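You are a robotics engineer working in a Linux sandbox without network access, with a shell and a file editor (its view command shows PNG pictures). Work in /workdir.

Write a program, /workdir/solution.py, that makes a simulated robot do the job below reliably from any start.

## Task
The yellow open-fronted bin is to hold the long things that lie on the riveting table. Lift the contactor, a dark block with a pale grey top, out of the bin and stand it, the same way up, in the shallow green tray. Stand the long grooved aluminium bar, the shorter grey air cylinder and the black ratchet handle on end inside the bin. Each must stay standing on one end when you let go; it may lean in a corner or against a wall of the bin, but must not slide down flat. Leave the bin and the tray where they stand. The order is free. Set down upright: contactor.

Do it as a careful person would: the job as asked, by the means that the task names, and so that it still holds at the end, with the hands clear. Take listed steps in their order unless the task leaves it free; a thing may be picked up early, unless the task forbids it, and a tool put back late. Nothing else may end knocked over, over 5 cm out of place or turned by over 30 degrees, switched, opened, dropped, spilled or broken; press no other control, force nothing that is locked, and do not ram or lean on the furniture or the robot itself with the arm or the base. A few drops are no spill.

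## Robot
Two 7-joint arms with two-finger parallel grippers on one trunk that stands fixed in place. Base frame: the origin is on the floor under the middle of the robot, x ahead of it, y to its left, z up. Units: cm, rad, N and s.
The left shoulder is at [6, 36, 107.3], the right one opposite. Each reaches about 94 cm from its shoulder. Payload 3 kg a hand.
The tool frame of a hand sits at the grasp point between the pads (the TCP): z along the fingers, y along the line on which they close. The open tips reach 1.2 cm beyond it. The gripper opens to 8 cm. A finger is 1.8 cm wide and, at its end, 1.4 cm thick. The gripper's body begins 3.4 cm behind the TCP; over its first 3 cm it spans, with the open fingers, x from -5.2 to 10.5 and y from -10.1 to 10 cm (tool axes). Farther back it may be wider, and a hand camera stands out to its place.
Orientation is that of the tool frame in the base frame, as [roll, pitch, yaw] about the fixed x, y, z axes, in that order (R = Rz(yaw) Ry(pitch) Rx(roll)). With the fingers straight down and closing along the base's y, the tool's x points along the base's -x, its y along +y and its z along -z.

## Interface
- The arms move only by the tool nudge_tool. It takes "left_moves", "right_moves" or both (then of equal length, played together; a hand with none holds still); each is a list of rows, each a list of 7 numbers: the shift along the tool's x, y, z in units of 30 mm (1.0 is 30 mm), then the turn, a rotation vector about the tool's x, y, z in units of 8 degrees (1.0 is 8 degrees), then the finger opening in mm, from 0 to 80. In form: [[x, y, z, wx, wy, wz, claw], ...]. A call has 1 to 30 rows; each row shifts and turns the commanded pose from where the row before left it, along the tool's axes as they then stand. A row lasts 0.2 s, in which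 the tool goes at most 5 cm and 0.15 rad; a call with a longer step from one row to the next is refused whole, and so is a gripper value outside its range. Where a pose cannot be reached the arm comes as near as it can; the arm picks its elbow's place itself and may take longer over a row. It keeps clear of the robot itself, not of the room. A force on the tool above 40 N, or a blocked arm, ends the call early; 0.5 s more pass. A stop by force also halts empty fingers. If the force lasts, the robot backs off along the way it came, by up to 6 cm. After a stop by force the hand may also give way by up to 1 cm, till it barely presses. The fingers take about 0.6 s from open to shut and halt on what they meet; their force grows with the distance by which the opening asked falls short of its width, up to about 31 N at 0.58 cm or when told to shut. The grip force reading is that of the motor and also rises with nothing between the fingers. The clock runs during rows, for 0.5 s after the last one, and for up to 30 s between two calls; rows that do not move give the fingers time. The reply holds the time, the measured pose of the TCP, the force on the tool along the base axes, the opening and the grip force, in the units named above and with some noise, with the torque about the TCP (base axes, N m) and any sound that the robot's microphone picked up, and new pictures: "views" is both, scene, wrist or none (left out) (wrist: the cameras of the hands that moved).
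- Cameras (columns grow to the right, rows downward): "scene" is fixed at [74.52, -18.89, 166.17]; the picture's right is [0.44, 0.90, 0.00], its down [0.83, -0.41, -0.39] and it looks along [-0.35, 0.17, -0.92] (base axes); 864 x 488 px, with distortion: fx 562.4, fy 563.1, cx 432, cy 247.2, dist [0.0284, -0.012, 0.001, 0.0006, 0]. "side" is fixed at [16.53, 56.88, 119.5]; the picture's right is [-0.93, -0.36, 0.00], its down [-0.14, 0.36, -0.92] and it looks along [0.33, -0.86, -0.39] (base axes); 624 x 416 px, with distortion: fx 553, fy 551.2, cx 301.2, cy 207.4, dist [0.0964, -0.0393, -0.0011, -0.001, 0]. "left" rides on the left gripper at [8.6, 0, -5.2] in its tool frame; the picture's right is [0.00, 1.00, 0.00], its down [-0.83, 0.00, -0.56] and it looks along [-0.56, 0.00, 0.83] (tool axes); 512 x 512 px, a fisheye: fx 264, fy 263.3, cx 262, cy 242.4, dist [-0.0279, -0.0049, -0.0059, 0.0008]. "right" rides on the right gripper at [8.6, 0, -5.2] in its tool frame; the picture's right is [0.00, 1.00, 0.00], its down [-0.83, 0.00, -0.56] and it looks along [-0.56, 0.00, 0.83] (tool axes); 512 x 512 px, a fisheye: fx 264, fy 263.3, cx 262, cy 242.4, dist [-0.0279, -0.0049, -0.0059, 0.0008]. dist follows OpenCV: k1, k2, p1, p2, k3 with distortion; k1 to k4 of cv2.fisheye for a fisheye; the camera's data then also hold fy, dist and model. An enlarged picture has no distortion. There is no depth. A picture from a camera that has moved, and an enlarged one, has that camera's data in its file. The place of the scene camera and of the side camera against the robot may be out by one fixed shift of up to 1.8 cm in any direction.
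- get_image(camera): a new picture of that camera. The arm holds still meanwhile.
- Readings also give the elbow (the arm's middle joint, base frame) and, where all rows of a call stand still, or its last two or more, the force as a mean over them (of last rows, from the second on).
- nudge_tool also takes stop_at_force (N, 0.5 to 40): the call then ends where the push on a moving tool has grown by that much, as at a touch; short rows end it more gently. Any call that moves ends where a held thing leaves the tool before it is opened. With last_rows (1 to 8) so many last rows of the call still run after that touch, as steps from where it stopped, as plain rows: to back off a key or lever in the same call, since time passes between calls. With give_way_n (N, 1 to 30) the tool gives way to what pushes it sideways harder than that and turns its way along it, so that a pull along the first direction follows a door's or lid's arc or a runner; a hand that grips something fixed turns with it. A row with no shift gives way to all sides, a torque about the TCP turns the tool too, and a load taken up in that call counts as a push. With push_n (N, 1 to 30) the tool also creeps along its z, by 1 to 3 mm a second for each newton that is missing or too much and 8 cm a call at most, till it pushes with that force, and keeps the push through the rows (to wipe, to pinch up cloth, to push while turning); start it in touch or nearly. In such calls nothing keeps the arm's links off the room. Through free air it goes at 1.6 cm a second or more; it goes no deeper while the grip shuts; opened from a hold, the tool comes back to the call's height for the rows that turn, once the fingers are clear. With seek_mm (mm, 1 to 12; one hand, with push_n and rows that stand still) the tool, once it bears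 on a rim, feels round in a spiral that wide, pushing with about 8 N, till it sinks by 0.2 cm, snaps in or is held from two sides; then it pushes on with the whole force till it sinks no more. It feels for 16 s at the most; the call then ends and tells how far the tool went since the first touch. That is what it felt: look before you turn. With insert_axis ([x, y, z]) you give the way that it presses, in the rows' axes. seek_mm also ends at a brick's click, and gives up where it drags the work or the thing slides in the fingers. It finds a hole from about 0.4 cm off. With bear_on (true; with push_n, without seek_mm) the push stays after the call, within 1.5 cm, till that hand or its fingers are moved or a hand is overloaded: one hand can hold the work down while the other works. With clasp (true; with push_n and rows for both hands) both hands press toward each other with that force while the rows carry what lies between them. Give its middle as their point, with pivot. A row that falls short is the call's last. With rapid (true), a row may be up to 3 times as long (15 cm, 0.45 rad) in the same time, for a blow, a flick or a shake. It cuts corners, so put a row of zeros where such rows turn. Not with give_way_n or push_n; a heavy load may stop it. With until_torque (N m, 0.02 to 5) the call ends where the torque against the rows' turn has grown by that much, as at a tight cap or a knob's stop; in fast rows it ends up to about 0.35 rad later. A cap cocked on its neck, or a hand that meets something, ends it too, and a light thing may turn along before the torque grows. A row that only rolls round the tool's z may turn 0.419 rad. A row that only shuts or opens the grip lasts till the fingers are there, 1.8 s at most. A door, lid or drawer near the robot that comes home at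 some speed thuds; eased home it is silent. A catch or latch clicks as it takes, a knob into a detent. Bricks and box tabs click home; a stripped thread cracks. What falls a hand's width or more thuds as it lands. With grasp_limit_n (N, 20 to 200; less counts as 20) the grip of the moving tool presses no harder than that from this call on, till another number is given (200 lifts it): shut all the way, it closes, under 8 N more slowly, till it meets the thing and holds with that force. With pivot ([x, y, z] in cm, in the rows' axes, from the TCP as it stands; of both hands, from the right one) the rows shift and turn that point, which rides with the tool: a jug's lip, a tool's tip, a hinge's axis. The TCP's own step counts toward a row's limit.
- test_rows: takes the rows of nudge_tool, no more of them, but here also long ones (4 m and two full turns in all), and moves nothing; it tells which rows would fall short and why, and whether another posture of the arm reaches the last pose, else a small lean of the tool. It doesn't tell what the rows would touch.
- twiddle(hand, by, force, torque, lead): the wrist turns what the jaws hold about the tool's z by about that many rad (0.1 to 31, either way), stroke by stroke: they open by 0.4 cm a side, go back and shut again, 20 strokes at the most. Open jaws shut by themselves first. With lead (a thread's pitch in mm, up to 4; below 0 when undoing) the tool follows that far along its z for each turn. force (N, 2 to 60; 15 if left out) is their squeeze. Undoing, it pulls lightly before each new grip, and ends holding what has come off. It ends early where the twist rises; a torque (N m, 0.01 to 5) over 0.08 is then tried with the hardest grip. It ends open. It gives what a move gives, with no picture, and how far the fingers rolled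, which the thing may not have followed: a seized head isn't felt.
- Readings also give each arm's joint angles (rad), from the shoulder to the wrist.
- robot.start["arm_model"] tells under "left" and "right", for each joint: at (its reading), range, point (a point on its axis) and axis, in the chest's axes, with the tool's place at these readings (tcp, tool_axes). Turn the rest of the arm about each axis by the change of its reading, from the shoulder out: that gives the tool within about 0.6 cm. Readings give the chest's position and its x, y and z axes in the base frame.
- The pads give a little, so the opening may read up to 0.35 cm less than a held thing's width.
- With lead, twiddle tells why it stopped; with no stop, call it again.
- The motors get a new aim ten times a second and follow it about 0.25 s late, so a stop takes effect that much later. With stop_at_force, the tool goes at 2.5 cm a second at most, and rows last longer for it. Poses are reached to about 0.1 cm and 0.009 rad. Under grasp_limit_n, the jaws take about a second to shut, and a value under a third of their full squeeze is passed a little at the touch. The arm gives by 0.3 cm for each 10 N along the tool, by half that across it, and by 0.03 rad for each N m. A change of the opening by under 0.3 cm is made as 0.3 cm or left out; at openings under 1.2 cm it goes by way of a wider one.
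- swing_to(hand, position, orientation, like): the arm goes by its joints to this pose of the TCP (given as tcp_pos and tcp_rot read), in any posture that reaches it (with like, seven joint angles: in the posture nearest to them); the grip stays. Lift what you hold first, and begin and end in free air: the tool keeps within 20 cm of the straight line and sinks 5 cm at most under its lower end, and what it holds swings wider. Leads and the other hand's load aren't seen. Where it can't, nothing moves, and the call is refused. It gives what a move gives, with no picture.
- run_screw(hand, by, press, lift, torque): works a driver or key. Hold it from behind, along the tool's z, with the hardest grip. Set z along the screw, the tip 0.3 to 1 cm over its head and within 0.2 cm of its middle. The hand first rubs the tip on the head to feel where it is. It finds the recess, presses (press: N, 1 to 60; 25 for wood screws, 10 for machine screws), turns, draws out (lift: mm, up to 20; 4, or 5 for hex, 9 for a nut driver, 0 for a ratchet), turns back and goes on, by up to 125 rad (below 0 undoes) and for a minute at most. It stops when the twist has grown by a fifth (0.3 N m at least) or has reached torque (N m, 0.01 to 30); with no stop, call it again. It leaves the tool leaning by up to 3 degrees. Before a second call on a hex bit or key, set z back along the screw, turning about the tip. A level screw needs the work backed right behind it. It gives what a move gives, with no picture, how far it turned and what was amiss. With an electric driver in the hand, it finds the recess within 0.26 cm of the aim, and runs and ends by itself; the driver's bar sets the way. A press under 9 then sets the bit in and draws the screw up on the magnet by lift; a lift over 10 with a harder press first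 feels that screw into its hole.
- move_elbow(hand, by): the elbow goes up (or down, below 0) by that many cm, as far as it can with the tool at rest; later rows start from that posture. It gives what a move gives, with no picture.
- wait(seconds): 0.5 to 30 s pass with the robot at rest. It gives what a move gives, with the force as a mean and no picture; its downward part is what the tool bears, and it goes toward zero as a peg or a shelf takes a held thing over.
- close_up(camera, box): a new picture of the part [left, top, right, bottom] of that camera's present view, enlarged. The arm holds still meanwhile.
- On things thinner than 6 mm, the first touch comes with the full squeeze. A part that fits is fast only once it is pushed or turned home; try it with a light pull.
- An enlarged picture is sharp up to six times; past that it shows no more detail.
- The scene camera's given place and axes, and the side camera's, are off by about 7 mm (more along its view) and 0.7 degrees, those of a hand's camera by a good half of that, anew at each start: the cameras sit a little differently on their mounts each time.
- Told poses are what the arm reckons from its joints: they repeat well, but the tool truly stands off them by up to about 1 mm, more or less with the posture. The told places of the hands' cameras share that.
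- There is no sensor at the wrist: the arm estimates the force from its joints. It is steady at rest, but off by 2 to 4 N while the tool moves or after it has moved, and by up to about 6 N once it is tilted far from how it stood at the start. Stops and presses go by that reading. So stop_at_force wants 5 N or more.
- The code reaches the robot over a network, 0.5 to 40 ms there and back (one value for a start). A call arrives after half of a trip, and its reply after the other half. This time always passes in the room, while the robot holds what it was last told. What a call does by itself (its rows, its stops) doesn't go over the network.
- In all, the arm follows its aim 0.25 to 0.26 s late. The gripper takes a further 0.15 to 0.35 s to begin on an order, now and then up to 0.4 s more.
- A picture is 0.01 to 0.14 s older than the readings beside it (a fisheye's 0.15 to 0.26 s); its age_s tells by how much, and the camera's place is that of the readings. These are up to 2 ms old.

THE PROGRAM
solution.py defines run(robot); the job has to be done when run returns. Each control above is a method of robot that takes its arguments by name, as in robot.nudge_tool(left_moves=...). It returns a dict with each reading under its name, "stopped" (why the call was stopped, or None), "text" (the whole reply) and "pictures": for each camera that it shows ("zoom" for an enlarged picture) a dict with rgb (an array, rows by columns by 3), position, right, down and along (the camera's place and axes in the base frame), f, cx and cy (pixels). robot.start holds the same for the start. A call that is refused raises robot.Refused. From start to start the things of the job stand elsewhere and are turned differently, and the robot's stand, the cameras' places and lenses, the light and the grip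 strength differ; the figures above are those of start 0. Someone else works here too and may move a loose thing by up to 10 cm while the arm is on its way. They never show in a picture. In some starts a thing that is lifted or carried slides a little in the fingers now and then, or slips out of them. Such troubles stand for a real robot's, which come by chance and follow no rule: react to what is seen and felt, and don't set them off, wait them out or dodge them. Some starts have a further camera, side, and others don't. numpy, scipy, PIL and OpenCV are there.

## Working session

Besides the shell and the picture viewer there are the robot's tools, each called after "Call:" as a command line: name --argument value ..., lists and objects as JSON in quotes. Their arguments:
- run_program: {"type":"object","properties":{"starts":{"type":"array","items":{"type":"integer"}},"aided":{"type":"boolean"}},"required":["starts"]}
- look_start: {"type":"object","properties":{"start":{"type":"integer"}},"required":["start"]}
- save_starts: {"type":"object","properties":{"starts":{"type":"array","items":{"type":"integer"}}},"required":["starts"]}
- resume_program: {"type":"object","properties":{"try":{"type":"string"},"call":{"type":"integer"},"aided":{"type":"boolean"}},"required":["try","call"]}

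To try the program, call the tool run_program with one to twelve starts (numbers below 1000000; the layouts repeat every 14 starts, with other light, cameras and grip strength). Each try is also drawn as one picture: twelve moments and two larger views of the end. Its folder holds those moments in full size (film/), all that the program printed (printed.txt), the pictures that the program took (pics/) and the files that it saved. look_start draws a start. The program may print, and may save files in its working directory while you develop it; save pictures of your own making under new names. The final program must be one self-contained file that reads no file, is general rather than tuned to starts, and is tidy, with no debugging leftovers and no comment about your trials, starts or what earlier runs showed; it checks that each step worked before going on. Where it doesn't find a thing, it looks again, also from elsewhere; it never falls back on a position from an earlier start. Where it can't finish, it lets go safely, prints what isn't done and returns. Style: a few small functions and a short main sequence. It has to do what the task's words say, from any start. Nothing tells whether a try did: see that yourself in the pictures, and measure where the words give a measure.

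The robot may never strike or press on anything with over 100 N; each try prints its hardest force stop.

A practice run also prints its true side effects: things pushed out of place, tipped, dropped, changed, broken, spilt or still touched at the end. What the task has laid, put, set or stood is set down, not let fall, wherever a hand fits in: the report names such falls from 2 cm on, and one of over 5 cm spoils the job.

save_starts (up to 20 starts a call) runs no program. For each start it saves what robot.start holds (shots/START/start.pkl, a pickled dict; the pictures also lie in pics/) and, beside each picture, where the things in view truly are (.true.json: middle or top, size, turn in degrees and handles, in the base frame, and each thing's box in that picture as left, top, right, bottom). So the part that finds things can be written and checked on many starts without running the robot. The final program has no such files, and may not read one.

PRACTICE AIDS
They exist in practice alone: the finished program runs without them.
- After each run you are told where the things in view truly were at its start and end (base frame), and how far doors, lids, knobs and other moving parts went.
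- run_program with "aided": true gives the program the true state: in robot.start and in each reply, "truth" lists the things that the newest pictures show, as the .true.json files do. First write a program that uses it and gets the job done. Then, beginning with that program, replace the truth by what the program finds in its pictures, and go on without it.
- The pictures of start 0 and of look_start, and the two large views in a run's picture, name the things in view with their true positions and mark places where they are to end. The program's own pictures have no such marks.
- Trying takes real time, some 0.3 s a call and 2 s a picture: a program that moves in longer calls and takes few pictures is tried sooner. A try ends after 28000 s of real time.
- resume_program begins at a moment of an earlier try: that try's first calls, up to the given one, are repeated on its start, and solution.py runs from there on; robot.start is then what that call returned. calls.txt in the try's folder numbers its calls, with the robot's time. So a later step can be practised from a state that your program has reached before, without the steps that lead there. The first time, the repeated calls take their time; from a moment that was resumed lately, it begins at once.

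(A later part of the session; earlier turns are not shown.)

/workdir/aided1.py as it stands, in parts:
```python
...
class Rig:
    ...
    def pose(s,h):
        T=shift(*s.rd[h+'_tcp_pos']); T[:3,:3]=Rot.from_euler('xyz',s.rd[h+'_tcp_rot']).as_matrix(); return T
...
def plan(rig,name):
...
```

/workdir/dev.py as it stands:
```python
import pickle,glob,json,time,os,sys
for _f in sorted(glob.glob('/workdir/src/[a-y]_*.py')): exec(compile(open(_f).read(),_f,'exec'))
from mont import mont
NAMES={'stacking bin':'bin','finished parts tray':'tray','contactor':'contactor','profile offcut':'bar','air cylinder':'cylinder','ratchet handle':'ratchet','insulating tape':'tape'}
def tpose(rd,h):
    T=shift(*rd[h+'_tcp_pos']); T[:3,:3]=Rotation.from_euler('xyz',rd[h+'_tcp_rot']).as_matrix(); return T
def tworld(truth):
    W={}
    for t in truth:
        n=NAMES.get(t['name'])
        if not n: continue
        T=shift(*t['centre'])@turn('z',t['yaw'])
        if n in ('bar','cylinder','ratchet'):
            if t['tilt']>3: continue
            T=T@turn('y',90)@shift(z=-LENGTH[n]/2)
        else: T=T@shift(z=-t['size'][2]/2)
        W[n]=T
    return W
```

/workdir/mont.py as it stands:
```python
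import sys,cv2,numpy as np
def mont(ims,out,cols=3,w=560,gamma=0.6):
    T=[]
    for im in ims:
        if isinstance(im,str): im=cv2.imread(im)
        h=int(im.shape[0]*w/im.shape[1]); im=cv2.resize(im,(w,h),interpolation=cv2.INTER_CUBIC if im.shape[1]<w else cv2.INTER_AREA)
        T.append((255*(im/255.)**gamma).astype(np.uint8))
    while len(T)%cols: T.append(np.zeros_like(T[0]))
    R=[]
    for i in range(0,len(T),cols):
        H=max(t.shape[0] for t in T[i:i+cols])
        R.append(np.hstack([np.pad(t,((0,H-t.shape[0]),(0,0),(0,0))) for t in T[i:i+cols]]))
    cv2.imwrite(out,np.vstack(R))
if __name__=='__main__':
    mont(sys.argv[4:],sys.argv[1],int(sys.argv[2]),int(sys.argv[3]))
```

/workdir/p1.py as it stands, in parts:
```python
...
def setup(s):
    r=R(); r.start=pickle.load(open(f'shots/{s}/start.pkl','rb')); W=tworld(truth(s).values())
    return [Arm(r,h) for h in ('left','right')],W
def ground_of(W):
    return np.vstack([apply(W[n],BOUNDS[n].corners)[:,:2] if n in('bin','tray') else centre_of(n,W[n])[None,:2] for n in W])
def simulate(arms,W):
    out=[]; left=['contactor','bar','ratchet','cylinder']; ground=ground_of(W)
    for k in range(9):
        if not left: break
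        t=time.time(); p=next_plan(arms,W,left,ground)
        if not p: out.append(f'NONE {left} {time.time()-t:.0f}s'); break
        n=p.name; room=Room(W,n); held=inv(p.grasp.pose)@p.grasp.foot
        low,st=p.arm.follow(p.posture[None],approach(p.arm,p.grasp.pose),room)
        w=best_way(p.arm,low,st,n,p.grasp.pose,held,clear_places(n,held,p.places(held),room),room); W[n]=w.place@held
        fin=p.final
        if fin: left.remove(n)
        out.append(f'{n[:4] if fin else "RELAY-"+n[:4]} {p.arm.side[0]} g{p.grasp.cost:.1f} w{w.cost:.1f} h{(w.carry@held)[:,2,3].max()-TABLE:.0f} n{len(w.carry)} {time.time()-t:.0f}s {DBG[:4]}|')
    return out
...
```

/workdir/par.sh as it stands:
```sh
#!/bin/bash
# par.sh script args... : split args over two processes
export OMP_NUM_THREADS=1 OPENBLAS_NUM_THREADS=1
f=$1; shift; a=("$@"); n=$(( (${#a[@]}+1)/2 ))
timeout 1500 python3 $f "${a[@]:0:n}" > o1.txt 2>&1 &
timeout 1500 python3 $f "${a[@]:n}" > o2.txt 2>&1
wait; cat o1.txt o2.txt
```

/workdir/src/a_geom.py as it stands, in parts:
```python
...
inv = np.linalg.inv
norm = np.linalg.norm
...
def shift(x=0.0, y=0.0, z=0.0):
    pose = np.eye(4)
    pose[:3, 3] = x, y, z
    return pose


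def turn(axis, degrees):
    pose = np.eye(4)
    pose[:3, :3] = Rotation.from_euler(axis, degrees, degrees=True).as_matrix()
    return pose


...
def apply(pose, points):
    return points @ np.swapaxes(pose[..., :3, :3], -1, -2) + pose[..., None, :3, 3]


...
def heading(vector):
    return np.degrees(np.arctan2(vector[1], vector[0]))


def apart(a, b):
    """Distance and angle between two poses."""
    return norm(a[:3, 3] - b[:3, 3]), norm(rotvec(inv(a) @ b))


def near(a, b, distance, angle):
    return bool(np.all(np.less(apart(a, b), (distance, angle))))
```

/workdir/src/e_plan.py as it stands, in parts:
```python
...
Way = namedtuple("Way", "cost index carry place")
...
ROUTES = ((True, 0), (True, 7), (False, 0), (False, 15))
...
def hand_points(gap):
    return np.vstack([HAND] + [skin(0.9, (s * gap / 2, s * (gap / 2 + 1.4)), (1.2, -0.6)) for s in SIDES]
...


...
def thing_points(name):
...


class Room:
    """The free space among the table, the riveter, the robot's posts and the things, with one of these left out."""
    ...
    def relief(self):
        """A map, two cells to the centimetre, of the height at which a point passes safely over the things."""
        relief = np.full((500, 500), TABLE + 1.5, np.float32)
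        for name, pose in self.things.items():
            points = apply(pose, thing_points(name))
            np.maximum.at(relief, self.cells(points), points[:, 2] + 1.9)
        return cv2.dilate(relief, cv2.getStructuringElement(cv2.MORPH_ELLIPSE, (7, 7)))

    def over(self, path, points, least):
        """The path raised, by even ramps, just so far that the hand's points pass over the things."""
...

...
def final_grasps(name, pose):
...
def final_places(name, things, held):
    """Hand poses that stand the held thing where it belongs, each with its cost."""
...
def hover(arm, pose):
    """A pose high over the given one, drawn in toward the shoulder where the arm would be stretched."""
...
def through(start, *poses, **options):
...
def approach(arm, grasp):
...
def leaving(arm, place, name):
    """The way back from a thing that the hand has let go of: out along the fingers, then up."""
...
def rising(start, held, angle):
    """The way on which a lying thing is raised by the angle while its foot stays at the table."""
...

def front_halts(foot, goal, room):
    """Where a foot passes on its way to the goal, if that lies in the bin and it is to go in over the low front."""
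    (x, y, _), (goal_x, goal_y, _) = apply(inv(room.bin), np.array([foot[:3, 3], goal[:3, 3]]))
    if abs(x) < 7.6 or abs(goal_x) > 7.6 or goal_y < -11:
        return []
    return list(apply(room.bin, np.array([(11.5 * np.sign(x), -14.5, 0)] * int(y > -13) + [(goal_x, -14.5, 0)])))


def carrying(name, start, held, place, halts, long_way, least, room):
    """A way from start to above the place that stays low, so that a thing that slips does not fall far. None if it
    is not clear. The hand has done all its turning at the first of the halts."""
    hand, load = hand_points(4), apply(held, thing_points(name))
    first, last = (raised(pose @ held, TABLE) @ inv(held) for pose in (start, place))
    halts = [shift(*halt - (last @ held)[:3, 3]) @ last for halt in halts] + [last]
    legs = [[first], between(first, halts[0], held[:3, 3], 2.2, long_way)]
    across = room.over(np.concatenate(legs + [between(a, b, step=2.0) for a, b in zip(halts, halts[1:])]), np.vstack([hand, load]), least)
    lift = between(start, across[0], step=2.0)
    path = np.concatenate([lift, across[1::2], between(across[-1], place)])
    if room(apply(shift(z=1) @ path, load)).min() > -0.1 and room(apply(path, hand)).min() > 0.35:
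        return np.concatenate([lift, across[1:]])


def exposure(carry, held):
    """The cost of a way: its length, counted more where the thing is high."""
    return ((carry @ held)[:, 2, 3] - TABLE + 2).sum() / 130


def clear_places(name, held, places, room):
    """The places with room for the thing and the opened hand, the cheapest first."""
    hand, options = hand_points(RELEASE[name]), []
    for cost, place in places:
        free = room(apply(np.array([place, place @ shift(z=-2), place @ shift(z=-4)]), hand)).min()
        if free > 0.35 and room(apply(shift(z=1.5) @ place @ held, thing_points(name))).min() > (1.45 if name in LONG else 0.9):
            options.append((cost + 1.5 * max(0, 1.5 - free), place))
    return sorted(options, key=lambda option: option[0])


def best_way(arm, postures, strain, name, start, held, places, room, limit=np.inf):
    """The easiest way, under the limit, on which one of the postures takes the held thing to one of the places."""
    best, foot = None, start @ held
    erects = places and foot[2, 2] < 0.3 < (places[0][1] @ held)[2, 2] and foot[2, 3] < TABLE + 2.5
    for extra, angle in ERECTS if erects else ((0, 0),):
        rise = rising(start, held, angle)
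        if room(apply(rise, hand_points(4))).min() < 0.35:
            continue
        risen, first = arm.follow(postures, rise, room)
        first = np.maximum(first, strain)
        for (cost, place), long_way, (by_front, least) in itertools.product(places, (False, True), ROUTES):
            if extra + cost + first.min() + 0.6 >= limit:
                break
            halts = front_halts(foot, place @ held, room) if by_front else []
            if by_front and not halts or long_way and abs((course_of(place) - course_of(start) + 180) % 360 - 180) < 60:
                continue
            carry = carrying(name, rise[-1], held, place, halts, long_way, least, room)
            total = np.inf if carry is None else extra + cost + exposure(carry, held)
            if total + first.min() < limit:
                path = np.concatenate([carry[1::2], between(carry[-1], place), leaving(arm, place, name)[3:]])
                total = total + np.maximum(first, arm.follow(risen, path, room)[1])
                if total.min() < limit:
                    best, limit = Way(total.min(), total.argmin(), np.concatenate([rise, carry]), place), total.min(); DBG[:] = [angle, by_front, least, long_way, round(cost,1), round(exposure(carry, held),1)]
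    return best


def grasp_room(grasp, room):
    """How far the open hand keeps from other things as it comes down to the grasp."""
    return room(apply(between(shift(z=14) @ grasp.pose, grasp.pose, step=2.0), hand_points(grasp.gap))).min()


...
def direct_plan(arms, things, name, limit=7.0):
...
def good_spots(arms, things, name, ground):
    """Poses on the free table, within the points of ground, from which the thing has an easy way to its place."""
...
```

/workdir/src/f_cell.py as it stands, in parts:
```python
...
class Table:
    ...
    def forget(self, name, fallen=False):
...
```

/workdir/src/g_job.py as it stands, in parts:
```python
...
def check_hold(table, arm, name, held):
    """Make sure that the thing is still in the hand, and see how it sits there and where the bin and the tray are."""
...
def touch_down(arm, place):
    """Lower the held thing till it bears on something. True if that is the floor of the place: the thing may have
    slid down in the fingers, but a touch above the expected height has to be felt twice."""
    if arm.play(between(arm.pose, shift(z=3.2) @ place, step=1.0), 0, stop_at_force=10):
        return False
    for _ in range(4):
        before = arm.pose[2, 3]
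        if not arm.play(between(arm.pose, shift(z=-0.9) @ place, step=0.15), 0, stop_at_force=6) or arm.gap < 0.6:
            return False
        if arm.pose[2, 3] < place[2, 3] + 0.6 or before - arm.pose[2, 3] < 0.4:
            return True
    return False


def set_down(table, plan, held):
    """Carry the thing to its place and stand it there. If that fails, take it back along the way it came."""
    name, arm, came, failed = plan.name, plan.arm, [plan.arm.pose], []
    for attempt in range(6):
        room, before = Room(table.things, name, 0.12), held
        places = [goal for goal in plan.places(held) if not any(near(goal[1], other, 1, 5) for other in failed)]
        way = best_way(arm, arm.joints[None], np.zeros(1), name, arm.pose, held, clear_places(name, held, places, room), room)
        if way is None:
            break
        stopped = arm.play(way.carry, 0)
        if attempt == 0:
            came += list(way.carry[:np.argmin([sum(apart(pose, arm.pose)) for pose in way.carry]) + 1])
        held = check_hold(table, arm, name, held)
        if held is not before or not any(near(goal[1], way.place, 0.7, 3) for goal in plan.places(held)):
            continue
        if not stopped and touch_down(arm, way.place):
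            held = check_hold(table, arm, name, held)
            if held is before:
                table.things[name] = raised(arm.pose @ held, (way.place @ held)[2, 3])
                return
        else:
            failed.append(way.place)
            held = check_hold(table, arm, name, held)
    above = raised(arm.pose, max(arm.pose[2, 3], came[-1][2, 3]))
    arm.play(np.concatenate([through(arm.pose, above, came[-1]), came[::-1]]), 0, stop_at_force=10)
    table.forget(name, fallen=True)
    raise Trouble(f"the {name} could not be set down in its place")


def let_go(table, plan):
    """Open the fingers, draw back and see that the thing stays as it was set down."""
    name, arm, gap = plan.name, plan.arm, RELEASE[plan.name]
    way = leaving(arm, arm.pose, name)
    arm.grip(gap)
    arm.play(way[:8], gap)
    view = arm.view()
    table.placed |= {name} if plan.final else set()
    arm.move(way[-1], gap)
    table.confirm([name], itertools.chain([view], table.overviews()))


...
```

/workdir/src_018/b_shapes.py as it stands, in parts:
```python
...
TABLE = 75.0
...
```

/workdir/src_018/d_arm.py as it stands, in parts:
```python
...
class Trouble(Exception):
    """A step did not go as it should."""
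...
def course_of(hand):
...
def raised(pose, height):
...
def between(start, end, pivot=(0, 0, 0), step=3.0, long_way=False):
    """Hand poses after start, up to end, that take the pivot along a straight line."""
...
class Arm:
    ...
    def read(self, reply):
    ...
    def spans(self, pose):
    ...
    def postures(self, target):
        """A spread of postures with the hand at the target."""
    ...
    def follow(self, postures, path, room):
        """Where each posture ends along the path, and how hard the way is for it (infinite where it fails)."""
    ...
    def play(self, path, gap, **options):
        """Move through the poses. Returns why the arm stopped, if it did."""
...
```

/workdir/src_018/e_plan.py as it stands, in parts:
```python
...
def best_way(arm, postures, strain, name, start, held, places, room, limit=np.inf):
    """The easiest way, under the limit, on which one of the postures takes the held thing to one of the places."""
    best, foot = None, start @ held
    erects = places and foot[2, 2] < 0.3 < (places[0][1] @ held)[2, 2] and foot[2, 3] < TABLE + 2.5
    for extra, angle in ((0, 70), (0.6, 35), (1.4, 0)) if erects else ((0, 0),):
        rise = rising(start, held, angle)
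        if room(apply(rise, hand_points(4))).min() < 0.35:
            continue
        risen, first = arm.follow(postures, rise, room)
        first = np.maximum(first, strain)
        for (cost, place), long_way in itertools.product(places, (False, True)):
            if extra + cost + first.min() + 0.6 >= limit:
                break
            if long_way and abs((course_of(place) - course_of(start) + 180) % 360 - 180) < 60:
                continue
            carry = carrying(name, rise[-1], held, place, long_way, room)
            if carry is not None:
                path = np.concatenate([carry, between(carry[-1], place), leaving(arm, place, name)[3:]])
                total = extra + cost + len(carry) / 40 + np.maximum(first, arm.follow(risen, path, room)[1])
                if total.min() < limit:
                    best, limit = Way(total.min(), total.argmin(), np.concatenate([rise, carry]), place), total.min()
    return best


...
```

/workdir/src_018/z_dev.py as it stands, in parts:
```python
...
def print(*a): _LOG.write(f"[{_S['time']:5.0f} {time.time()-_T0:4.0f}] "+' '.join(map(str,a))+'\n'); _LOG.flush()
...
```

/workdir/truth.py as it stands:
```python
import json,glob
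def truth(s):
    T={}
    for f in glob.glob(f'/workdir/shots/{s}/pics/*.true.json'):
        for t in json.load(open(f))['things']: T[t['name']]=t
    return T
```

```bash
cd /workdir; cat > p9.py <<'E'
from p1 import *
s=int(sys.argv[1]); n='cylinder'; arms,W=setup(s)
W['contactor']=W['tray']@shift(z=.3)
for k,(x,y) in dict(bar=(3.2,5.6),ratchet=(-3.2,2)).items(): W[k]=W['bin']@shift(x,y,.4)
room=Room(W,n)
for g in final_grasps(n,W[n])[::3]:
    held=inv(g.pose)@g.foot
    for arm in arms:
        goals=clear_places(n,held,[x for x in final_places(n,W,held) if arm.spans(x[1])],room)
        for c,pl in goals:
            ps=arm.postures(pl); st=arm.follow(ps,np.array([pl]),room)[1] if len(ps) else np.array([np.inf])
            st2=arm.follow(ps,leaving(arm,pl,n)[3:],room)[1] if len(ps) else np.array([np.inf])
            st3=arm.follow(ps,between(pl,W['bin']@shift(0,-8.7,7)@inv(W['bin'])@pl),room)[1] if len(ps) else np.array([np.inf])
            print(g.cost,arm.side,round(c,1),round(course_of(inv(W['bin'])@pl)),len(ps),st.min().round(1),st2.min().round(1),st3.min().round(1))
E
python3 p9.py 3; grep -E "PLAN|way" runs/008_start3/log.txt runs/015_start17/log.txt runs/015_start10/log.txt
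```

```text
0 left 0.8 90 12 2.5 2.7 2.8
0 right 0.8 90 17 1.3 1.6 2.2
0.6 left 0.7 90 21 inf inf inf
0.6 right 0.7 90 4 inf inf inf
1.2 left 1.3 90 21 inf inf inf
1.2 right 1.3 90 0 inf inf inf
runs/015_start17/log.txt:[    4   49] PLAN ('contactor', 'left', 'final', 0.2, [0.7, 0.2, -0.3, 2.0, -0.0, 1.2, -0.3])
runs/015_start17/log.txt:[   44  156]   way 19 top 17.0 at [17.8  8.6]
runs/015_start17/log.txt:[   70  253] PLAN ('bar', 'right', 'final', 0, [-0.0, 0.5, 1.3, 2.0, -1.2, 1.6, -0.8])
runs/015_start17/log.txt:[   96  322]   way 37 top 17.0 at [3.2 5.6]
runs/015_start17/log.txt:[  127  441] PLAN ('ratchet', 'right', 'final', 0, [0.8, 0.2, -0.5, 2.2, 1.4, 0.5, 1.4])
runs/015_start17/log.txt:[  154  510]   way 42 top 23.0 at [-3.2  2. ]
runs/015_start17/log.txt:[  187  649] PLAN ('cylinder', 'right', 'RELAY', 0.0, [0.1, 0.6, 0.1, 1.4, -0.1, 1.2, -0.5])
runs/015_start17/log.txt:[  228  752]   way 14 top 7.0 at [ 33.2 -12. ]
runs/015_start17/log.txt:[  252  849] PLAN ('cylinder', 'right', 'final', 0, [-0.2, 1.0, 1.3, 1.4, -1.5, 1.9, -0.9])
runs/015_start17/log.txt:[  276  927]   way 29 top 17.0 at [-0.  -5.8]
runs/015_start10/log.txt:[    5   52] PLAN ('contactor', 'left', 'final', 0.2, [0.5, 0.6, 0.0, 1.4, -0.2, 1.1, -1.8])
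runs/015_start10/log.txt:[   32  115] Starting the step again: the contactor has to be taken another way
runs/015_start10/log.txt:[   32  118] PLAN ('contactor', 'left', 'final', 0.0, [0.8, 0.6, -0.4, 1.4, 0.2, 1.1, -2.0])
runs/015_start10/log.txt:[   55  184]   way 23 top 17.0 at [27.7  8.5]
runs/015_start10/log.txt:[   84  375] PLAN ('bar', 'left', 'RELAY', 0.0, [0.2, 0.6, -0.1, 1.4, 0.1, 1.2, -0.6])
runs/015_start10/log.txt:[  135  487]   way 10 top 7.0 at [-11.6  -5.3]
runs/015_start10/log.txt:[  156  579] PLAN ('bar', 'left', 'final', 0.6, [0.6, 0.6, -0.8, 1.6, 1.1, 1.3, 1.3])
runs/015_start10/log.txt:[  196  670]   way 41 top 20.0 at [3.2 5.6]
runs/015_start10/log.txt:[  231  824] PLAN ('cylinder', 'left', 'RELAY', 0.0, [0.7, 0.4, 0.3, 1.6, -0.1, 1.1, -1.6])
runs/015_start10/log.txt:[  281  977] PLAN ('cylinder', 'left', 'final', 0, [1.4, 0.5, -0.4, 1.6, -0.6, 1.2, -1.2])
runs/015_start10/log.txt:[  294 1005] Starting the step again: the cylinder has to be taken another way
runs/015_start10/log.txt:[  294 1023] PLAN ('cylinder', 'left', 'RELAY', 0.0, [0.6, 0.4, 0.3, 1.6, -0.2, 1.1, -1.5])
runs/015_start10/log.txt:[  346 1151] PLAN ('ratchet', 'right', 'RELAY', 0.0, [0.1, 0.1, 0.5, 2.1, -0.0, 0.9, -0.2])
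runs/015_start10/log.txt:[  387 1224]   way 23 top 7.0 at [16.1 -2.2]
runs/015_start10/log.txt:[  394 1243]   way 4 top 7.0 at [16.1 -2.2]
runs/015_start10/log.txt:[  412 1295] PLAN ('ratchet', 'right', 'final', 2, [0.4, -0.0, 0.4, 2.4, -1.1, 0.7, -1.2])
runs/015_start10/log.txt:[  437 1372]   way 53 top 23.0 at [-3.2  2. ]
runs/015_start10/log.txt:[  452 1441]   way 12 top 23.4 at [-3.2  2. ]
runs/015_start10/log.txt:[  474 1537] PLAN ('cylinder', 'left', 'RELAY', 0.0, [1.4, 0.5, -0.6, 1.6, 0.3, 1.1, 1.3])
runs/015_start10/log.txt:[  515 1640]   way 17 top 7.0 at [ 20. -15.]
runs/015_start10/log.txt:[  538 1715] PLAN ('cylinder', 'right', 'final', 0, [0.4, 0.3, -0.0, 1.8, 0.7, 1.4, 0.9])
runs/015_start10/log.txt:[  566 1801]   way 29 top 17.0 at [-0.  -5.8]
```

```bash
cd /workdir; cat > p10.py <<'E'
from p1 import *
s=3; n='cylinder'; arms,W=setup(s)
W['contactor']=W['tray']@shift(z=.3)
for k,(x,y) in dict(bar=(3.2,5.6),ratchet=(-3.2,2)).items(): W[k]=W['bin']@shift(x,y,.4)
for x,y,yaw in ((33,-10,60),(23,-12,30),(33,-12,90)):
  W[n]=W['bin']@shift(x,y,1.45)@turn('z',yaw)@turn('y',90)
  room=Room(W,n); g=final_grasps(n,W[n])[0]; arm=arms[1]
  held=inv(g.pose)@g.foot
  goals=clear_places(n,held,[x for x in final_places(n,W,held) if arm.spans(x[1])],room); place=goals[0][1]
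  ps=arm.postures(hover(arm,g.pose)); low,st=arm.follow(ps,approach(arm,g.pose),room); print('approach',len(ps),st.min(),grasp_room(g,room))
  for angle in (90,70,35,0):
    rise=rising(g.pose,held,angle); risen,first=arm.follow(low,rise,room); first=np.maximum(first,st)
    o=f'{angle} {room(apply(rise,hand_points(4))).min():.1f} {first.min():.1f}'
    for fr,least in ROUTES:
        c=carrying(n,rise[-1],held,place,front_halts(g.foot,place@held,room) if fr else [],False,least,room)
        if c is None: o+=' | None'; continue
        r=[np.maximum(first,arm.follow(risen,np.concatenate([cc,between(c[-1],place),leaving(arm,place,n)[3:]]),room)[1]).min() for cc in (c[1::2],c)]
        o+=f' | {exposure(c,held):.1f} {r[0]:.1f} {r[1]:.1f}'
    print(o)
E
python3 p10.py
```

```text
approach 33 inf 1.0060086637041565
90 1.8 inf | 0.9 inf inf | 1.8 inf inf | 1.3 inf inf | 2.9 inf inf
70 1.8 inf | 0.9 inf inf | 1.8 inf inf | 1.3 inf inf | 2.9 inf inf
35 1.8 inf | 1.0 inf inf | 1.9 inf inf | 1.5 inf inf | 3.1 inf inf
0 1.3 inf | 1.1 inf inf | 2.0 inf inf | 1.6 inf inf | 3.4 inf inf
approach 29 inf 1.0060086637041565
90 1.8 inf | 0.8 inf inf | 1.7 inf inf | 1.3 inf inf | 2.5 inf inf
70 1.8 inf | 0.8 inf inf | 1.7 inf inf | 1.4 inf inf | 2.6 inf inf
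35 1.8 inf | 1.0 inf inf | 1.8 inf inf | 1.4 inf inf | 2.7 inf inf
0 1.3 inf | 1.2 inf inf | 2.1 inf inf | 1.6 inf inf | 3.0 inf inf
approach 33 inf 0.6109581136231395
90 1.5 inf | 0.8 inf inf | 1.7 inf inf | 1.1 inf inf | 2.7 inf inf
70 1.5 inf | 0.9 inf inf | 1.7 inf inf | 1.2 inf inf | 2.9 inf inf
35 1.4 inf | 1.0 inf inf | 1.8 inf inf | 1.4 inf inf | 3.1 inf inf
0 0.6 inf | 1.1 inf inf | 2.0 inf inf | 1.7 inf inf | 3.4 inf inf
```

```bash
cd /workdir; sed -i "s#'/workdir/src/\[a-y\]_\*.py'#os.environ.get('SRC','/workdir/src')+'/[a-y]_*.py'#" dev.py; cat > p11.py <<'E'
from p1 import *
s=int(sys.argv[1]); n='cylinder'; arms,W=setup(s); ground=ground_of(W)
W['contactor']=W['tray']@shift(z=.3)
for k,(x,y) in dict(bar=(3.2,5.6),ratchet=(-3.2,2)).items(): W[k]=W['bin']@shift(x,y,.4)
B=inv(W['bin']); print(W['bin'][:3,3])
for c,p in itertools.islice(good_spots(arms,W,n,ground),4):
    pl=direct_plan(arms,{**W,n:p},n)
    print(round(c,1),(B@p)[:2,3].round(0).tolist(),round(heading((B@p)[:3,2])),pl.arm.side,pl.grasp.cost,pl.posture.round(1))
E
SRC=/workdir/src_018 python3 p11.py 3 & SRC=/workdir/src_018 python3 p11.py 17; wait
```

```text
[57.5  13.2  74.95]
0.3 [38.0, -5.0] 180 right 0 [-0.4  1.1  1.4  1.5 -1.8  1.6 -1.3]
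0.6 [22.0, -9.0] 0 right 0 [-0.7  1.1  1.3  1.4 -0.3  1.6  1.4]
0.7 [33.0, -6.0] -150 right 0 [-0.8  1.1  1.6  2.  -1.9  1.3 -1.6]
0.8 [27.0, -6.0] -30 right 0 [-0.7  1.1  1.3  1.5 -0.4  1.2  1.7]
[57.5  13.2  74.95]
0.3 [38.0, -5.0] 180 right 0 [-0.4  1.1  1.4  1.5 -1.8  1.6 -1.3]
0.6 [22.0, -9.0] 0 right 0 [-0.7  1.1  1.3  1.4 -0.3  1.6  1.4]
0.7 [33.0, -6.0] -150 right 0 [-0.8  1.1  1.6  2.  -1.9  1.3 -1.6]
0.8 [27.0, -6.0] -30 right 0 [-0.7  1.1  1.3  1.5 -0.4  1.2  1.7]
```

```bash
cd /workdir; sed -i 's/((33,-10,60),(23,-12,30),(33,-12,90))/((38,-5,180),(22,-9,0),(33,-6,-150),(27,-6,-30))/' p10.py; python3 - <<'E'
s=open('/workdir/p10.py').read()
s=s.replace("for fr,least in ROUTES:","for (fr,least),lw in itertools.product(ROUTES,(False,True)):").replace("else [],False,least","else [],lw,least")
open('/workdir/p10.py','w').write(s)
E
python3 p10.py
```

```text
approach 35 0.9571200232039736 1.0060086637041565
90 1.8 inf | 1.1 inf inf | 2.0 inf inf | 2.3 inf inf | 3.9 inf inf | 1.6 inf inf | 3.0 inf inf | 3.8 inf inf | 6.1 inf inf
70 1.8 inf | 1.1 inf inf | 2.0 inf inf | 2.3 inf inf | 3.9 inf inf | 1.6 inf inf | 2.8 inf inf | 3.8 inf inf | 6.2 inf inf
35 1.8 1.0 | 1.2 inf inf | 2.0 inf inf | 2.3 inf 2.2 | 3.9 inf inf | 1.7 inf 2.2 | 2.8 inf inf | 3.7 inf 1.8 | 6.2 inf inf
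0 1.3 1.0 | 1.3 inf 2.5 | 2.1 inf inf | 2.4 inf 2.2 | 4.0 inf inf | 1.9 inf 2.4 | 2.8 inf inf | 3.9 inf 3.3 | 6.4 inf inf
approach 27 0.571617552406941 1.0060086637041565
90 -0.1 inf | None | None | None | None | None | None | None | None
70 1.8 0.7 | 1.1 inf inf | 2.1 inf inf | 2.0 inf inf | 3.9 inf inf | 1.5 inf inf | 3.8 inf inf | 2.6 inf inf | 6.2 inf inf
35 1.8 0.6 | 1.2 inf 1.8 | 2.1 inf inf | 2.1 inf 1.3 | 3.9 inf inf | 1.6 inf 1.3 | 3.3 inf inf | 2.8 inf 1.3 | 6.2 inf inf
0 1.3 0.6 | 1.3 inf 1.3 | 2.2 inf inf | 2.3 inf 1.3 | 4.0 inf inf | 1.8 inf inf | 3.4 inf inf | 3.2 inf 1.3 | 6.4 inf inf
approach 31 0.4552735216265014 1.0060086637041565
90 1.8 inf | 1.1 inf inf | 2.1 inf inf | 2.3 inf inf | 3.6 inf inf | 1.5 inf inf | 2.9 inf inf | 3.7 inf inf | 5.5 inf inf
70 1.8 inf | 1.1 inf inf | 1.9 inf inf | 2.3 inf inf | 3.6 inf inf | 1.6 inf inf | 2.7 inf inf | 3.7 inf inf | 5.6 inf inf
35 1.8 0.5 | 1.2 inf inf | 1.9 inf inf | 2.4 inf 2.0 | 3.5 inf inf | 1.7 inf 0.9 | 2.6 inf inf | 3.6 inf 1.3 | 5.6 inf inf
0 1.3 0.5 | 1.4 inf inf | 2.0 inf inf | 2.6 inf inf | 3.7 inf inf | 2.0 inf inf | 2.7 inf inf | 3.7 inf inf | 5.8 inf inf
approach 23 0.4242503676363675 1.0060086637041565
90 -0.0 2.0 | 1.5 inf inf | 1.8 inf inf | 2.3 inf inf | 3.5 inf inf | 2.0 inf inf | 3.1 inf inf | 3.1 inf inf | 5.5 inf inf
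70 1.8 0.6 | 1.2 inf inf | 1.6 inf inf | 2.3 inf inf | 3.6 inf inf | 1.8 inf inf | 2.9 inf inf | 3.1 inf inf | 5.6 inf inf
35 1.8 0.4 | 1.3 inf 2.8 | 1.8 inf inf | 2.4 inf 2.6 | 3.5 inf inf | 1.7 inf 2.6 | 3.0 inf inf | 3.3 inf 2.6 | 5.6 inf inf
0 1.3 0.4 | 1.4 inf 1.3 | 2.0 inf inf | 2.6 inf 1.1 | 3.7 inf inf | 1.9 inf 1.1 | 3.3 inf inf | 3.7 inf 1.1 | 5.8 inf inf
```

```bash
cd /workdir; sed -i 's/ROUTES = .*/ROUTES = ((True, 0), (False, 0), (False, 15))/' src/e_plan.py; time ./par.sh p1.py 0 1 2 3 4 5 6 7 8 9 10 11 12 13 | sed 's/, False\]/]/g; s/True/T/g; s/False/F/g'
```

```text
0 cont r g0.0 w2.2 h14 n22 5s [0, F, 0]| bar l g1.0 w1.7 h12 n39 2s [90, F, 0]| RELAY-ratc l g0.6 w2.9 h10 n13 20s [0, F, 0]| ratc l g0.0 w2.3 h7 n31 1s [90, T, 0]| cyli l g0.0 w4.6 h15 n34 4s [35, F, 0]|
1 cont l g0.0 w2.0 h14 n20 4s [0, F, 0]| bar l g1.0 w1.5 h7 n38 2s [90, F, 0]| RELAY-ratc l g0.0 w2.5 h7 n11 8s [0, F, 0]| ratc l g0.0 w2.5 h7 n42 1s [90, T, 0]| cyli l g0.0 w2.1 h7 n40 1s [90, T, 0]|
2 cont l g0.2 w2.1 h14 n21 4s [0, F, 0]| bar l g1.0 w1.9 h12 n39 2s [90, F, 0]| ratc l g2.0 w4.2 h7 n42 4s [35, T, 0]| cyli l g0.6 w5.0 h17 n39 3s [35, F, 0, T]|
3 cont l g0.2 w2.1 h14 n18 2s [0, F, 0]| bar r g0.0 w2.0 h11 n39 2s [90, F, 0]| ratc r g0.0 w4.6 h7 n50 4s [0, T, 0, T]| RELAY-cyli r g0.0 w4.7 h3 n21 24s [0, F, 0]| cyli r g0.0 w3.9 h15 n30 2s [35, F, 0]|
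4 cont l g0.0 w2.2 h14 n22 4s [0, F, 0]| bar r g0.0 w3.8 h7 n50 9s [70, T, 0]| RELAY-ratc r g0.0 w3.1 h3 n23 14s [0, F, 0]| ratc l g0.0 w2.3 h7 n39 1s [90, T, 0]| cyli l g1.2 w4.9 h7 n48 1s [35, T, 0, T]|
5 cont r g0.6 w4.2 h14 n19 1s [0, F, 0]| bar l g0.0 w1.5 h7 n38 1s [90, F, 0]| ratc l g0.0 w2.2 h7 n33 1s [90, T, 0]| cyli l g0.0 w4.9 h15 n37 3s [35, F, 0]|
6 cont l g0.0 w2.4 h14 n24 5s [0, F, 0]| bar l g0.0 w2.0 h7 n34 1s [70, F, 0]| ratc l g2.0 w3.3 h7 n44 2s [90, T, 0]| cyli l g0.0 w2.9 h7 n32 1s [35, T, 0]|
7 cont l g0.0 w1.9 h14 n19 8s [0, F, 0]| bar l g0.0 w1.4 h7 n37 1s [90, F, 0]| ratc r g0.0 w3.9 h14 n39 10s [70, F, 0]| cyli r g0.0 w4.3 h15 n35 3s [35, F, 0]|
8 cont l g0.0 w2.6 h14 n26 3s [0, F, 0]| bar l g1.0 w2.0 h11 n36 3s [70, F, 0]| ratc l g0.0 w4.4 h12 n37 3s [35, T, 0]| cyli l g0.0 w3.7 h7 n39 1s [35, T, 0]|
9 cont l g0.0 w2.7 h14 n27 3s [0, F, 0]| bar l g1.0 w3.7 h9 n36 3s [0, T, 0]| ratc l g0.0 w2.8 h7 n35 1s [90, T, 0]| cyli l g0.6 w4.5 h15 n32 2s [0, F, 0]|
10 cont l g0.0 w2.4 h14 n23 5s [0, F, 0]| bar l g0.0 w4.8 h7 n45 6s [0, T, 0]| RELAY-ratc l g0.0 w4.7 h3 n21 22s [0, F, 0]| ratc l g0.0 w3.7 h7 n42 3s [35, T, 0]| RELAY-cyli l g0.0 w5.0 h8 n26 16s [0, F, 0]| cyli l g0.0 w3.5 h7 n31 2s [35, T, 0]|
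11 cont r g0.0 w2.4 h14 n23 2s [0, F, 0]| bar r g0.0 w4.4 h16 n46 16s [35, F, 0, T]| ratc r g0.0 w4.7 h15 n37 13s [35, F, 0]| cyli r g0.0 w5.2 h15 n24 2s [0, F, 0]|
12 cont l g0.0 w2.5 h14 n28 3s [0, F, 0]| bar l g0.0 w1.4 h7 n37 1s [90, F, 0]| ratc r g2.0 w3.4 h7 n50 12s [35, T, 0, T]| cyli l g0.0 w5.0 h7 n43 1s [0, T, 0]|
13 RELAY-cont l g0.0 w1.3 h14 n19 6s [0, F, 0]| cont r g0.0 w1.1 h6 n12 1s [0, F, 0]| bar l g0.0 w3.6 h10 n31 1s [0, F, 0]| ratc r g0.0 w2.9 h7 n36 1s [70, T, 0]| cyli r g0.0 w2.7 h8 n23 1s [35, F, 0]|
real	2m39.983s
user	4m58.849s
sys	0m0.498s
```

```bash
cd /workdir; cp -r src src_a; python3 - <<'E'
p='src/e_plan.py'; s=open(p).read()
a=s.index('def front_halts'); b=s.index('def exposure')
s=s[:a]+'''def tracks(foot, goal, room):
    """Lines on the table for a foot on its way to the goal: into the bin over its low front, or straight. With each,
    the number of its corner at which the hand is to have done its turning."""
    (x, y, _), (goal_x, goal_y, _) = apply(inv(room.bin), np.array([foot, goal]))
    front = [(11 * np.sign(x), -14)] * int(y > -13) + [(goal_x, -14)]
    ways = [(front, turned) for turned in range(1, len(front) + 2)] if abs(x) > 7.6 > abs(goal_x) and goal_y > -11 else []
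    return [(np.array([foot[:2], *(room.bin[:2] @ (*halt, 0, 1) for halt in halts), goal[:2]]), turned)
            for halts, turned in ways + [([], 1)]]


def carrying(name, start, held, place, track, turned, long_way, least, room):
    """A way from start to above the place that stays low, so that a thing that slips does not fall far. None if it
    is not clear."""
    hand, load = hand_points(4), apply(held, thing_points(name))
    marks = np.r_[0, norm(np.diff(track, axis=0), axis=1).cumsum()]
    turning = between(start, shift(marks[turned]) @ shift(*((start - place) @ held)[:3, 3]) @ place, held[:3, 3], 2.2, long_way)
    done = np.r_[np.linspace(0, marks[turned], len(turning) + 1), np.arange(marks[-1], marks[turned], -2)[::-1]]
    poses = np.array([start, *turning] + [place] * (len(done) - len(turning) - 1))
    feet = np.c_[np.interp(done, marks, track[:, 0]), np.interp(done, marks, track[:, 1]), np.full(len(done), TABLE)]
    poses[:, :3, 3] = feet - poses[:, :3, :3] @ held[:3, 3]
    across = room.over(poses, np.vstack([hand, load]), least)
    lift = between(start, across[0], step=2.0)
    path = np.concatenate([lift, across[1::2], between(across[-1], place)])
    if room(apply(shift(z=1) @ path, load)).min() > -0.1 and room(apply(path, hand)).min() > 0.35:
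        return np.concatenate([lift, across[1:]])


'''+s[b:]
s=s.replace('''        for (cost, place), long_way, (by_front, least) in itertools.product(places, (False, True), ROUTES):
''','''        options = ((cost, place, track, turned, least) for cost, place in places
                   for track, turned in tracks(foot[:3, 3], (place @ held)[:3, 3], room) for least in (0, 15)[:1 + (len(track) == 2)])
        for (cost, place, track, turned, least), long_way in itertools.product(options, (False, True)):
''')
s=s.replace('''            halts = front_halts(foot, place @ held, room) if by_front else []
            if by_front and not halts or long_way and''','''            if long_way and''')
s=s.replace("place, halts, long_way, least, room)\n            total","place, track, turned, long_way, least, room)\n            total")
s=s.replace("[angle, by_front, least, long_way,","[angle, len(track)*10+turned, least, long_way,")
s=s.replace("return ((carry @ held)[:, 2, 3] - TABLE + 2).sum() / 130","return (2.5 + ((carry @ held)[:, 2, 3] - TABLE) ** 2 / 9).sum() / 130")
open(p,'w').write(s)
E
time ./par.sh p1.py 0 1 2 3 4 5 6 7 8 9 10 11 12 13 | sed 's/, False\]/]/g; s/True/T/g; s/False/F/g; s/cont [^|]*|//'
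```

```text
0  bar l g1.0 w1.4 h9 n39 2s [90, 21, 0]| RELAY-ratc l g0.6 w2.8 h10 n13 16s [0, 21, 0]| ratc l g0.0 w2.2 h7 n31 1s [90, 31, 0]| cyli l g0.0 w4.2 h9 n41 4s [70, 43, 0]|
1  bar l g1.0 w1.3 h7 n38 1s [90, 21, 0]| RELAY-ratc l g0.0 w2.3 h7 n11 5s [0, 21, 0]| ratc l g0.0 w2.4 h7 n40 1s [90, 43, 0]| cyli l g0.0 w2.1 h7 n40 1s [90, 31, 0]|
2  bar l g1.0 w1.6 h9 n39 1s [90, 21, 0]| ratc l g2.0 w4.0 h7 n42 4s [35, 31, 0]| cyli l g0.6 w4.0 h8 n45 3s [35, 42, 0, T]|
3  bar r g0.0 w1.6 h7 n37 1s [90, 21, 0]| ratc r g0.0 w4.3 h7 n49 3s [0, 41, 0, T]| RELAY-cyli r g0.0 w3.7 h3 n17 11s [0, 21, 0]| cyli r g0.0 w3.5 h8 n35 2s [35, 43, 0]|
4  bar r g0.0 w3.1 h7 n45 9s [70, 43, 0]| RELAY-ratc r g0.0 w2.8 h3 n23 10s [0, 21, 0]| ratc l g0.0 w2.2 h7 n38 1s [90, 41, 0]| cyli l g1.2 w4.3 h8 n41 2s [35, 43, 0, T]|
5  bar l g0.0 w1.4 h7 n38 1s [90, 21, 0]| ratc l g0.0 w2.2 h7 n32 1s [90, 32, 0]| cyli l g0.0 w4.1 h8 n39 4s [0, 42, 0]|
6  bar l g0.0 w1.8 h7 n34 1s [70, 21, 0]| ratc l g2.0 w2.7 h7 n37 1s [90, 43, 0]| cyli l g0.0 w2.4 h7 n38 1s [90, 32, 0]|
7  bar l g0.0 w1.2 h7 n37 1s [90, 21, 0]| ratc r g0.0 w3.1 h7 n45 7s [70, 43, 0]| cyli r g0.0 w3.7 h8 n38 2s [35, 43, 0]|
8  bar l g1.0 w1.7 h9 n36 2s [70, 21, 0]| ratc l g0.0 w3.8 h12 n36 3s [70, 43, 0]| cyli l g0.0 w3.4 h7 n38 1s [35, 32, 0]|
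9  bar l g3.0 w1.6 h7 n39 2s [70, 31, 0]| ratc l g0.0 w2.8 h7 n34 1s [90, 41, 0]| cyli l g0.6 w3.9 h8 n36 2s [0, 43, 0]|
10  bar l g0.0 w3.6 h8 n47 4s [0, 42, 0, T]| RELAY-ratc r g0.0 w4.3 h3 n21 15s [0, 21, 0]| ratc r g0.0 w3.3 h7 n50 4s [70, 43, 0, T]| RELAY-cyli l g0.0 w4.2 h7 n16 12s [0, 21, 0]| cyli r g0.0 w3.3 h8 n34 3s [35, 43, 0]|
11  bar r g0.0 w4.1 h15 n55 17s [35, 43, 0, T]| ratc r g0.0 w4.0 h7 n43 10s [35, 43, 0]| cyli r g0.0 w4.8 h8 n27 2s [0, 32, 0]|
12  bar l g0.0 w1.2 h7 n37 1s [90, 21, 0]| ratc r g2.0 w2.4 h7 n53 7s [90, 43, 0, T]| cyli l g0.0 w4.7 h8 n35 1s [0, 43, 0]|
13 RELAY- cont r g0.0 w0.9 h6 n12 1s [0, 21, 0]| bar l g0.0 w3.4 h10 n31 1s [0, 21, 0]| ratc r g0.0 w2.6 h7 n35 1s [70, 32, 0]| cyli r g0.0 w2.5 h7 n27 1s [70, 32, 0]|
real	2m14.012s
user	4m5.029s
sys	0m0.437s
```

```bash
cd /workdir; python3 - <<'E'
p='src/e_plan.py'; s=open(p).read()
a=s.index('def tracks'); b=s.index('def clear_places')
s=s[:a]+'''def tracks(foot, goal, room):
    """Lines on the table for a foot on its way to the goal: into the bin over its low front, or straight. Each comes
    with the corner at which the hand has done its turning, and the least height."""
    (x, y, _), (goal_x, goal_y, _) = apply(inv(room.bin), np.array([foot, goal]))
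    if abs(x) > 7.6 > abs(goal_x) and goal_y > -11:
        halts = apply(room.bin, np.array([(11 * np.sign(x), -14, 0)] * int(y > -13) + [(goal_x, -14, 0)]))
        yield from ((np.vstack([foot, halts, goal]), corner + 1, 0) for corner in range(len(halts) + 1))
    yield from ((np.array([foot, goal]), 1, least) for least in (0, 15))


def carrying(name, start, held, place, track, long_way, room):
    """A way from start to above the place that stays low, so that a thing that slips does not fall far. None if it
    is not clear."""
    (line, corner, least), foot = track, held[:3, 3]
    marks = np.r_[0, norm(np.diff(line[:, :2], axis=0), axis=1).cumsum()]
    turning = between(start, shift(*line[0] - line[-1] + (marks[corner], 0, 0)) @ place, foot, 2.2, long_way)
    onward = np.arange(marks[-1], marks[corner], -2)[::-1]
    gone = np.r_[np.linspace(0, marks[corner], len(turning) + 1), onward]
    poses = np.array([start, *turning] + [place] * len(onward))
    poses[:, :3, 3] = np.c_[np.interp(gone, marks, line[:, 0]), np.interp(gone, marks, line[:, 1]), np.full(len(gone), TABLE)]
    poses[:, :3, 3] -= poses[:, :3, :3] @ foot
    hand, load = hand_points(4), apply(held, thing_points(name))
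    across = room.over(poses, np.vstack([hand, load]), least)
    lift = between(start, across[0], step=2.0)
    path = np.concatenate([lift, across[1::2], between(across[-1], place)])
    if room(apply(shift(z=1) @ path, load)).min() > -0.1 and room(apply(path, hand)).min() > 0.35:
        return np.concatenate([lift, across[1:]])


def exposure(carry, held):
    """The cost of a way: its length, counted more where the thing is high."""
    return (2.5 + ((carry @ held)[:, 2, 3] - TABLE) ** 2 / 9).sum() / 130


'''+s[b:]
a=s.index('def best_way'); b=s.index('def grasp_room')
s=s[:a]+'''def best_way(arm, postures, strain, name, start, held, places, room, limit=np.inf):
    """The easiest way, under the limit, on which one of the postures takes the held thing to one of the places."""
    best, foot = None, start @ held
    erects = places and foot[2, 2] < 0.3 < (places[0][1] @ held)[2, 2] and foot[2, 3] < TABLE + 2.5
    options = [(cost, place, track, long_way) for cost, place in places
               for track in tracks(foot[:3, 3], (place @ held)[:3, 3], room) for long_way in (False, True)
               if not long_way or abs((course_of(place) - course_of(start) + 180) % 360 - 180) > 60]
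    for extra, angle in ((0, 90), (0.3, 70), (0.6, 35), (1.4, 0)) if erects else ((0, 0),):
        rise = rising(start, held, angle)
        if room(apply(rise, hand_points(4))).min() < 0.35:
            continue
        risen, first = arm.follow(postures, rise, room)
        first = np.maximum(first, strain)
        for cost, place, track, long_way in options:
            if extra + cost + first.min() + 0.6 >= limit:
                break
            carry = carrying(name, rise[-1], held, place, track, long_way, room)
            total = np.inf if carry is None else extra + cost + exposure(carry, held)
            if total + first.min() < limit:
                path = np.concatenate([carry, between(carry[-1], place), leaving(arm, place, name)[3:]])
                total = total + np.maximum(first, arm.follow(risen, path, room)[1])
                if total.min() < limit:
                    best, limit = Way(total.min(), total.argmin(), np.concatenate([rise, carry]), place), total.min()
    return best


'''+s[b:]
s=s.replace("ROUTES = ((True, 0), (False, 0), (False, 15))\nERECTS = ((0, 90), (0.3, 70), (0.6, 35), (1.4, 0))\n","").replace("\nDBG=[]\n","")
s=s.replace("TABLE + 1.5, np.float32)","TABLE + 2.0, np.float32)").replace("points[:, 2] + 1.9)","points[:, 2] + 2.1)")
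open(p,'w').write(s)

p='src/g_job.py'; s=open(p).read()
s=s.replace("    if arm.play(between(arm.pose, shift(z=3.2) @ place, step=1.0), 0, stop_at_force=10):","    if arm.play(between(arm.pose, raised(place, min(arm.pose[2, 3], place[2, 3] + 3.2)), step=1.0), 0, stop_at_force=10):")
a=s.index('def set_down'); b=s.index('def let_go')
s=s[:a]+'''def carry_along(table, plan, way, held, trail):
    """Follow the way, with a look shortly before its end and at its end. Returns the thing's pose in the hand, and
    whether it has come to above its place: None if the way has to be planned anew."""
    arm = plan.arm
    for stage in filter(len, (way.carry[:-10], way.carry[-10:])):
        stopped = arm.play(stage, 0)
        trail += list(stage[:np.argmin([sum(apart(pose, arm.pose)) for pose in stage]) + 1])
        now = check_hold(table, arm, plan.name, held)
        if now is not held or not any(near(place, way.place, 0.7, 3) for _, place in plan.places(held)):
            return now, None
        if stopped:
            return held, False
    return held, True


def set_down(table, plan, held):
    """Carry the thing to its place and stand it there. If that fails, take it back along the way it came."""
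    name, arm, trail, failed = plan.name, plan.arm, [plan.arm.pose], []
    for _ in range(6):
        room = Room(table.things, name, 0.12)
        places = [goal for goal in plan.places(held) if not any(near(goal[1], other, 1, 5) for other in failed)]
        way = best_way(arm, arm.joints[None], np.zeros(1), name, arm.pose, held, clear_places(name, held, places, room), room)
        if way is None:
            break
        held, arrived = carry_along(table, plan, way, held, trail)
        if arrived is None:
            continue
        landed = arrived and touch_down(arm, way.place)
        held, before = check_hold(table, arm, name, held), held
        if landed and held is before:
            table.things[name] = raised(arm.pose @ held, (way.place @ held)[2, 3])
            return
        failed += [] if landed else [way.place]
    arm.play(through(arm.pose, *trail[::-1]), 0, stop_at_force=10)
    table.forget(name, fallen=True)
    raise Trouble(f"the {name} could not be set down in its place")


'''+s[b:]
open(p,'w').write(s)
E
sed -i 's/ {DBG\[:4\]}//' p1.py; ./par.sh p1.py 0 3 10 11; ./build.sh dev
```

```text
0 cont r g0.0 w2.6 h15 n22 6s| bar l g1.0 w1.4 h9 n39 2s| RELAY-ratc l g0.6 w2.8 h10 n13 17s| ratc l g0.0 w2.2 h7 n31 1s| cyli l g0.0 w4.3 h9 n42 4s|
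3 cont l g0.2 w2.7 h15 n18 3s| bar r g0.0 w1.6 h7 n37 1s| ratc r g0.0 w4.4 h7 n49 3s| RELAY-cyli r g0.0 w3.8 h3 n17 12s| cyli r g0.0 w3.5 h8 n35 2s|
10 cont l g0.0 w2.8 h15 n23 6s| bar l g0.0 w3.7 h8 n47 4s| RELAY-ratc r g0.0 w4.4 h3 n21 16s| ratc r g0.0 w3.4 h7 n49 4s| RELAY-cyli l g0.0 w4.3 h7 n16 12s| cyli r g0.0 w3.4 h8 n34 3s|
11 cont r g0.0 w2.9 h15 n23 2s| bar r g0.0 w4.3 h15 n55 18s| ratc r g0.0 w4.1 h7 n43 10s| cyli r g0.0 w4.8 h8 n27 2s|
1149 solution.py
```

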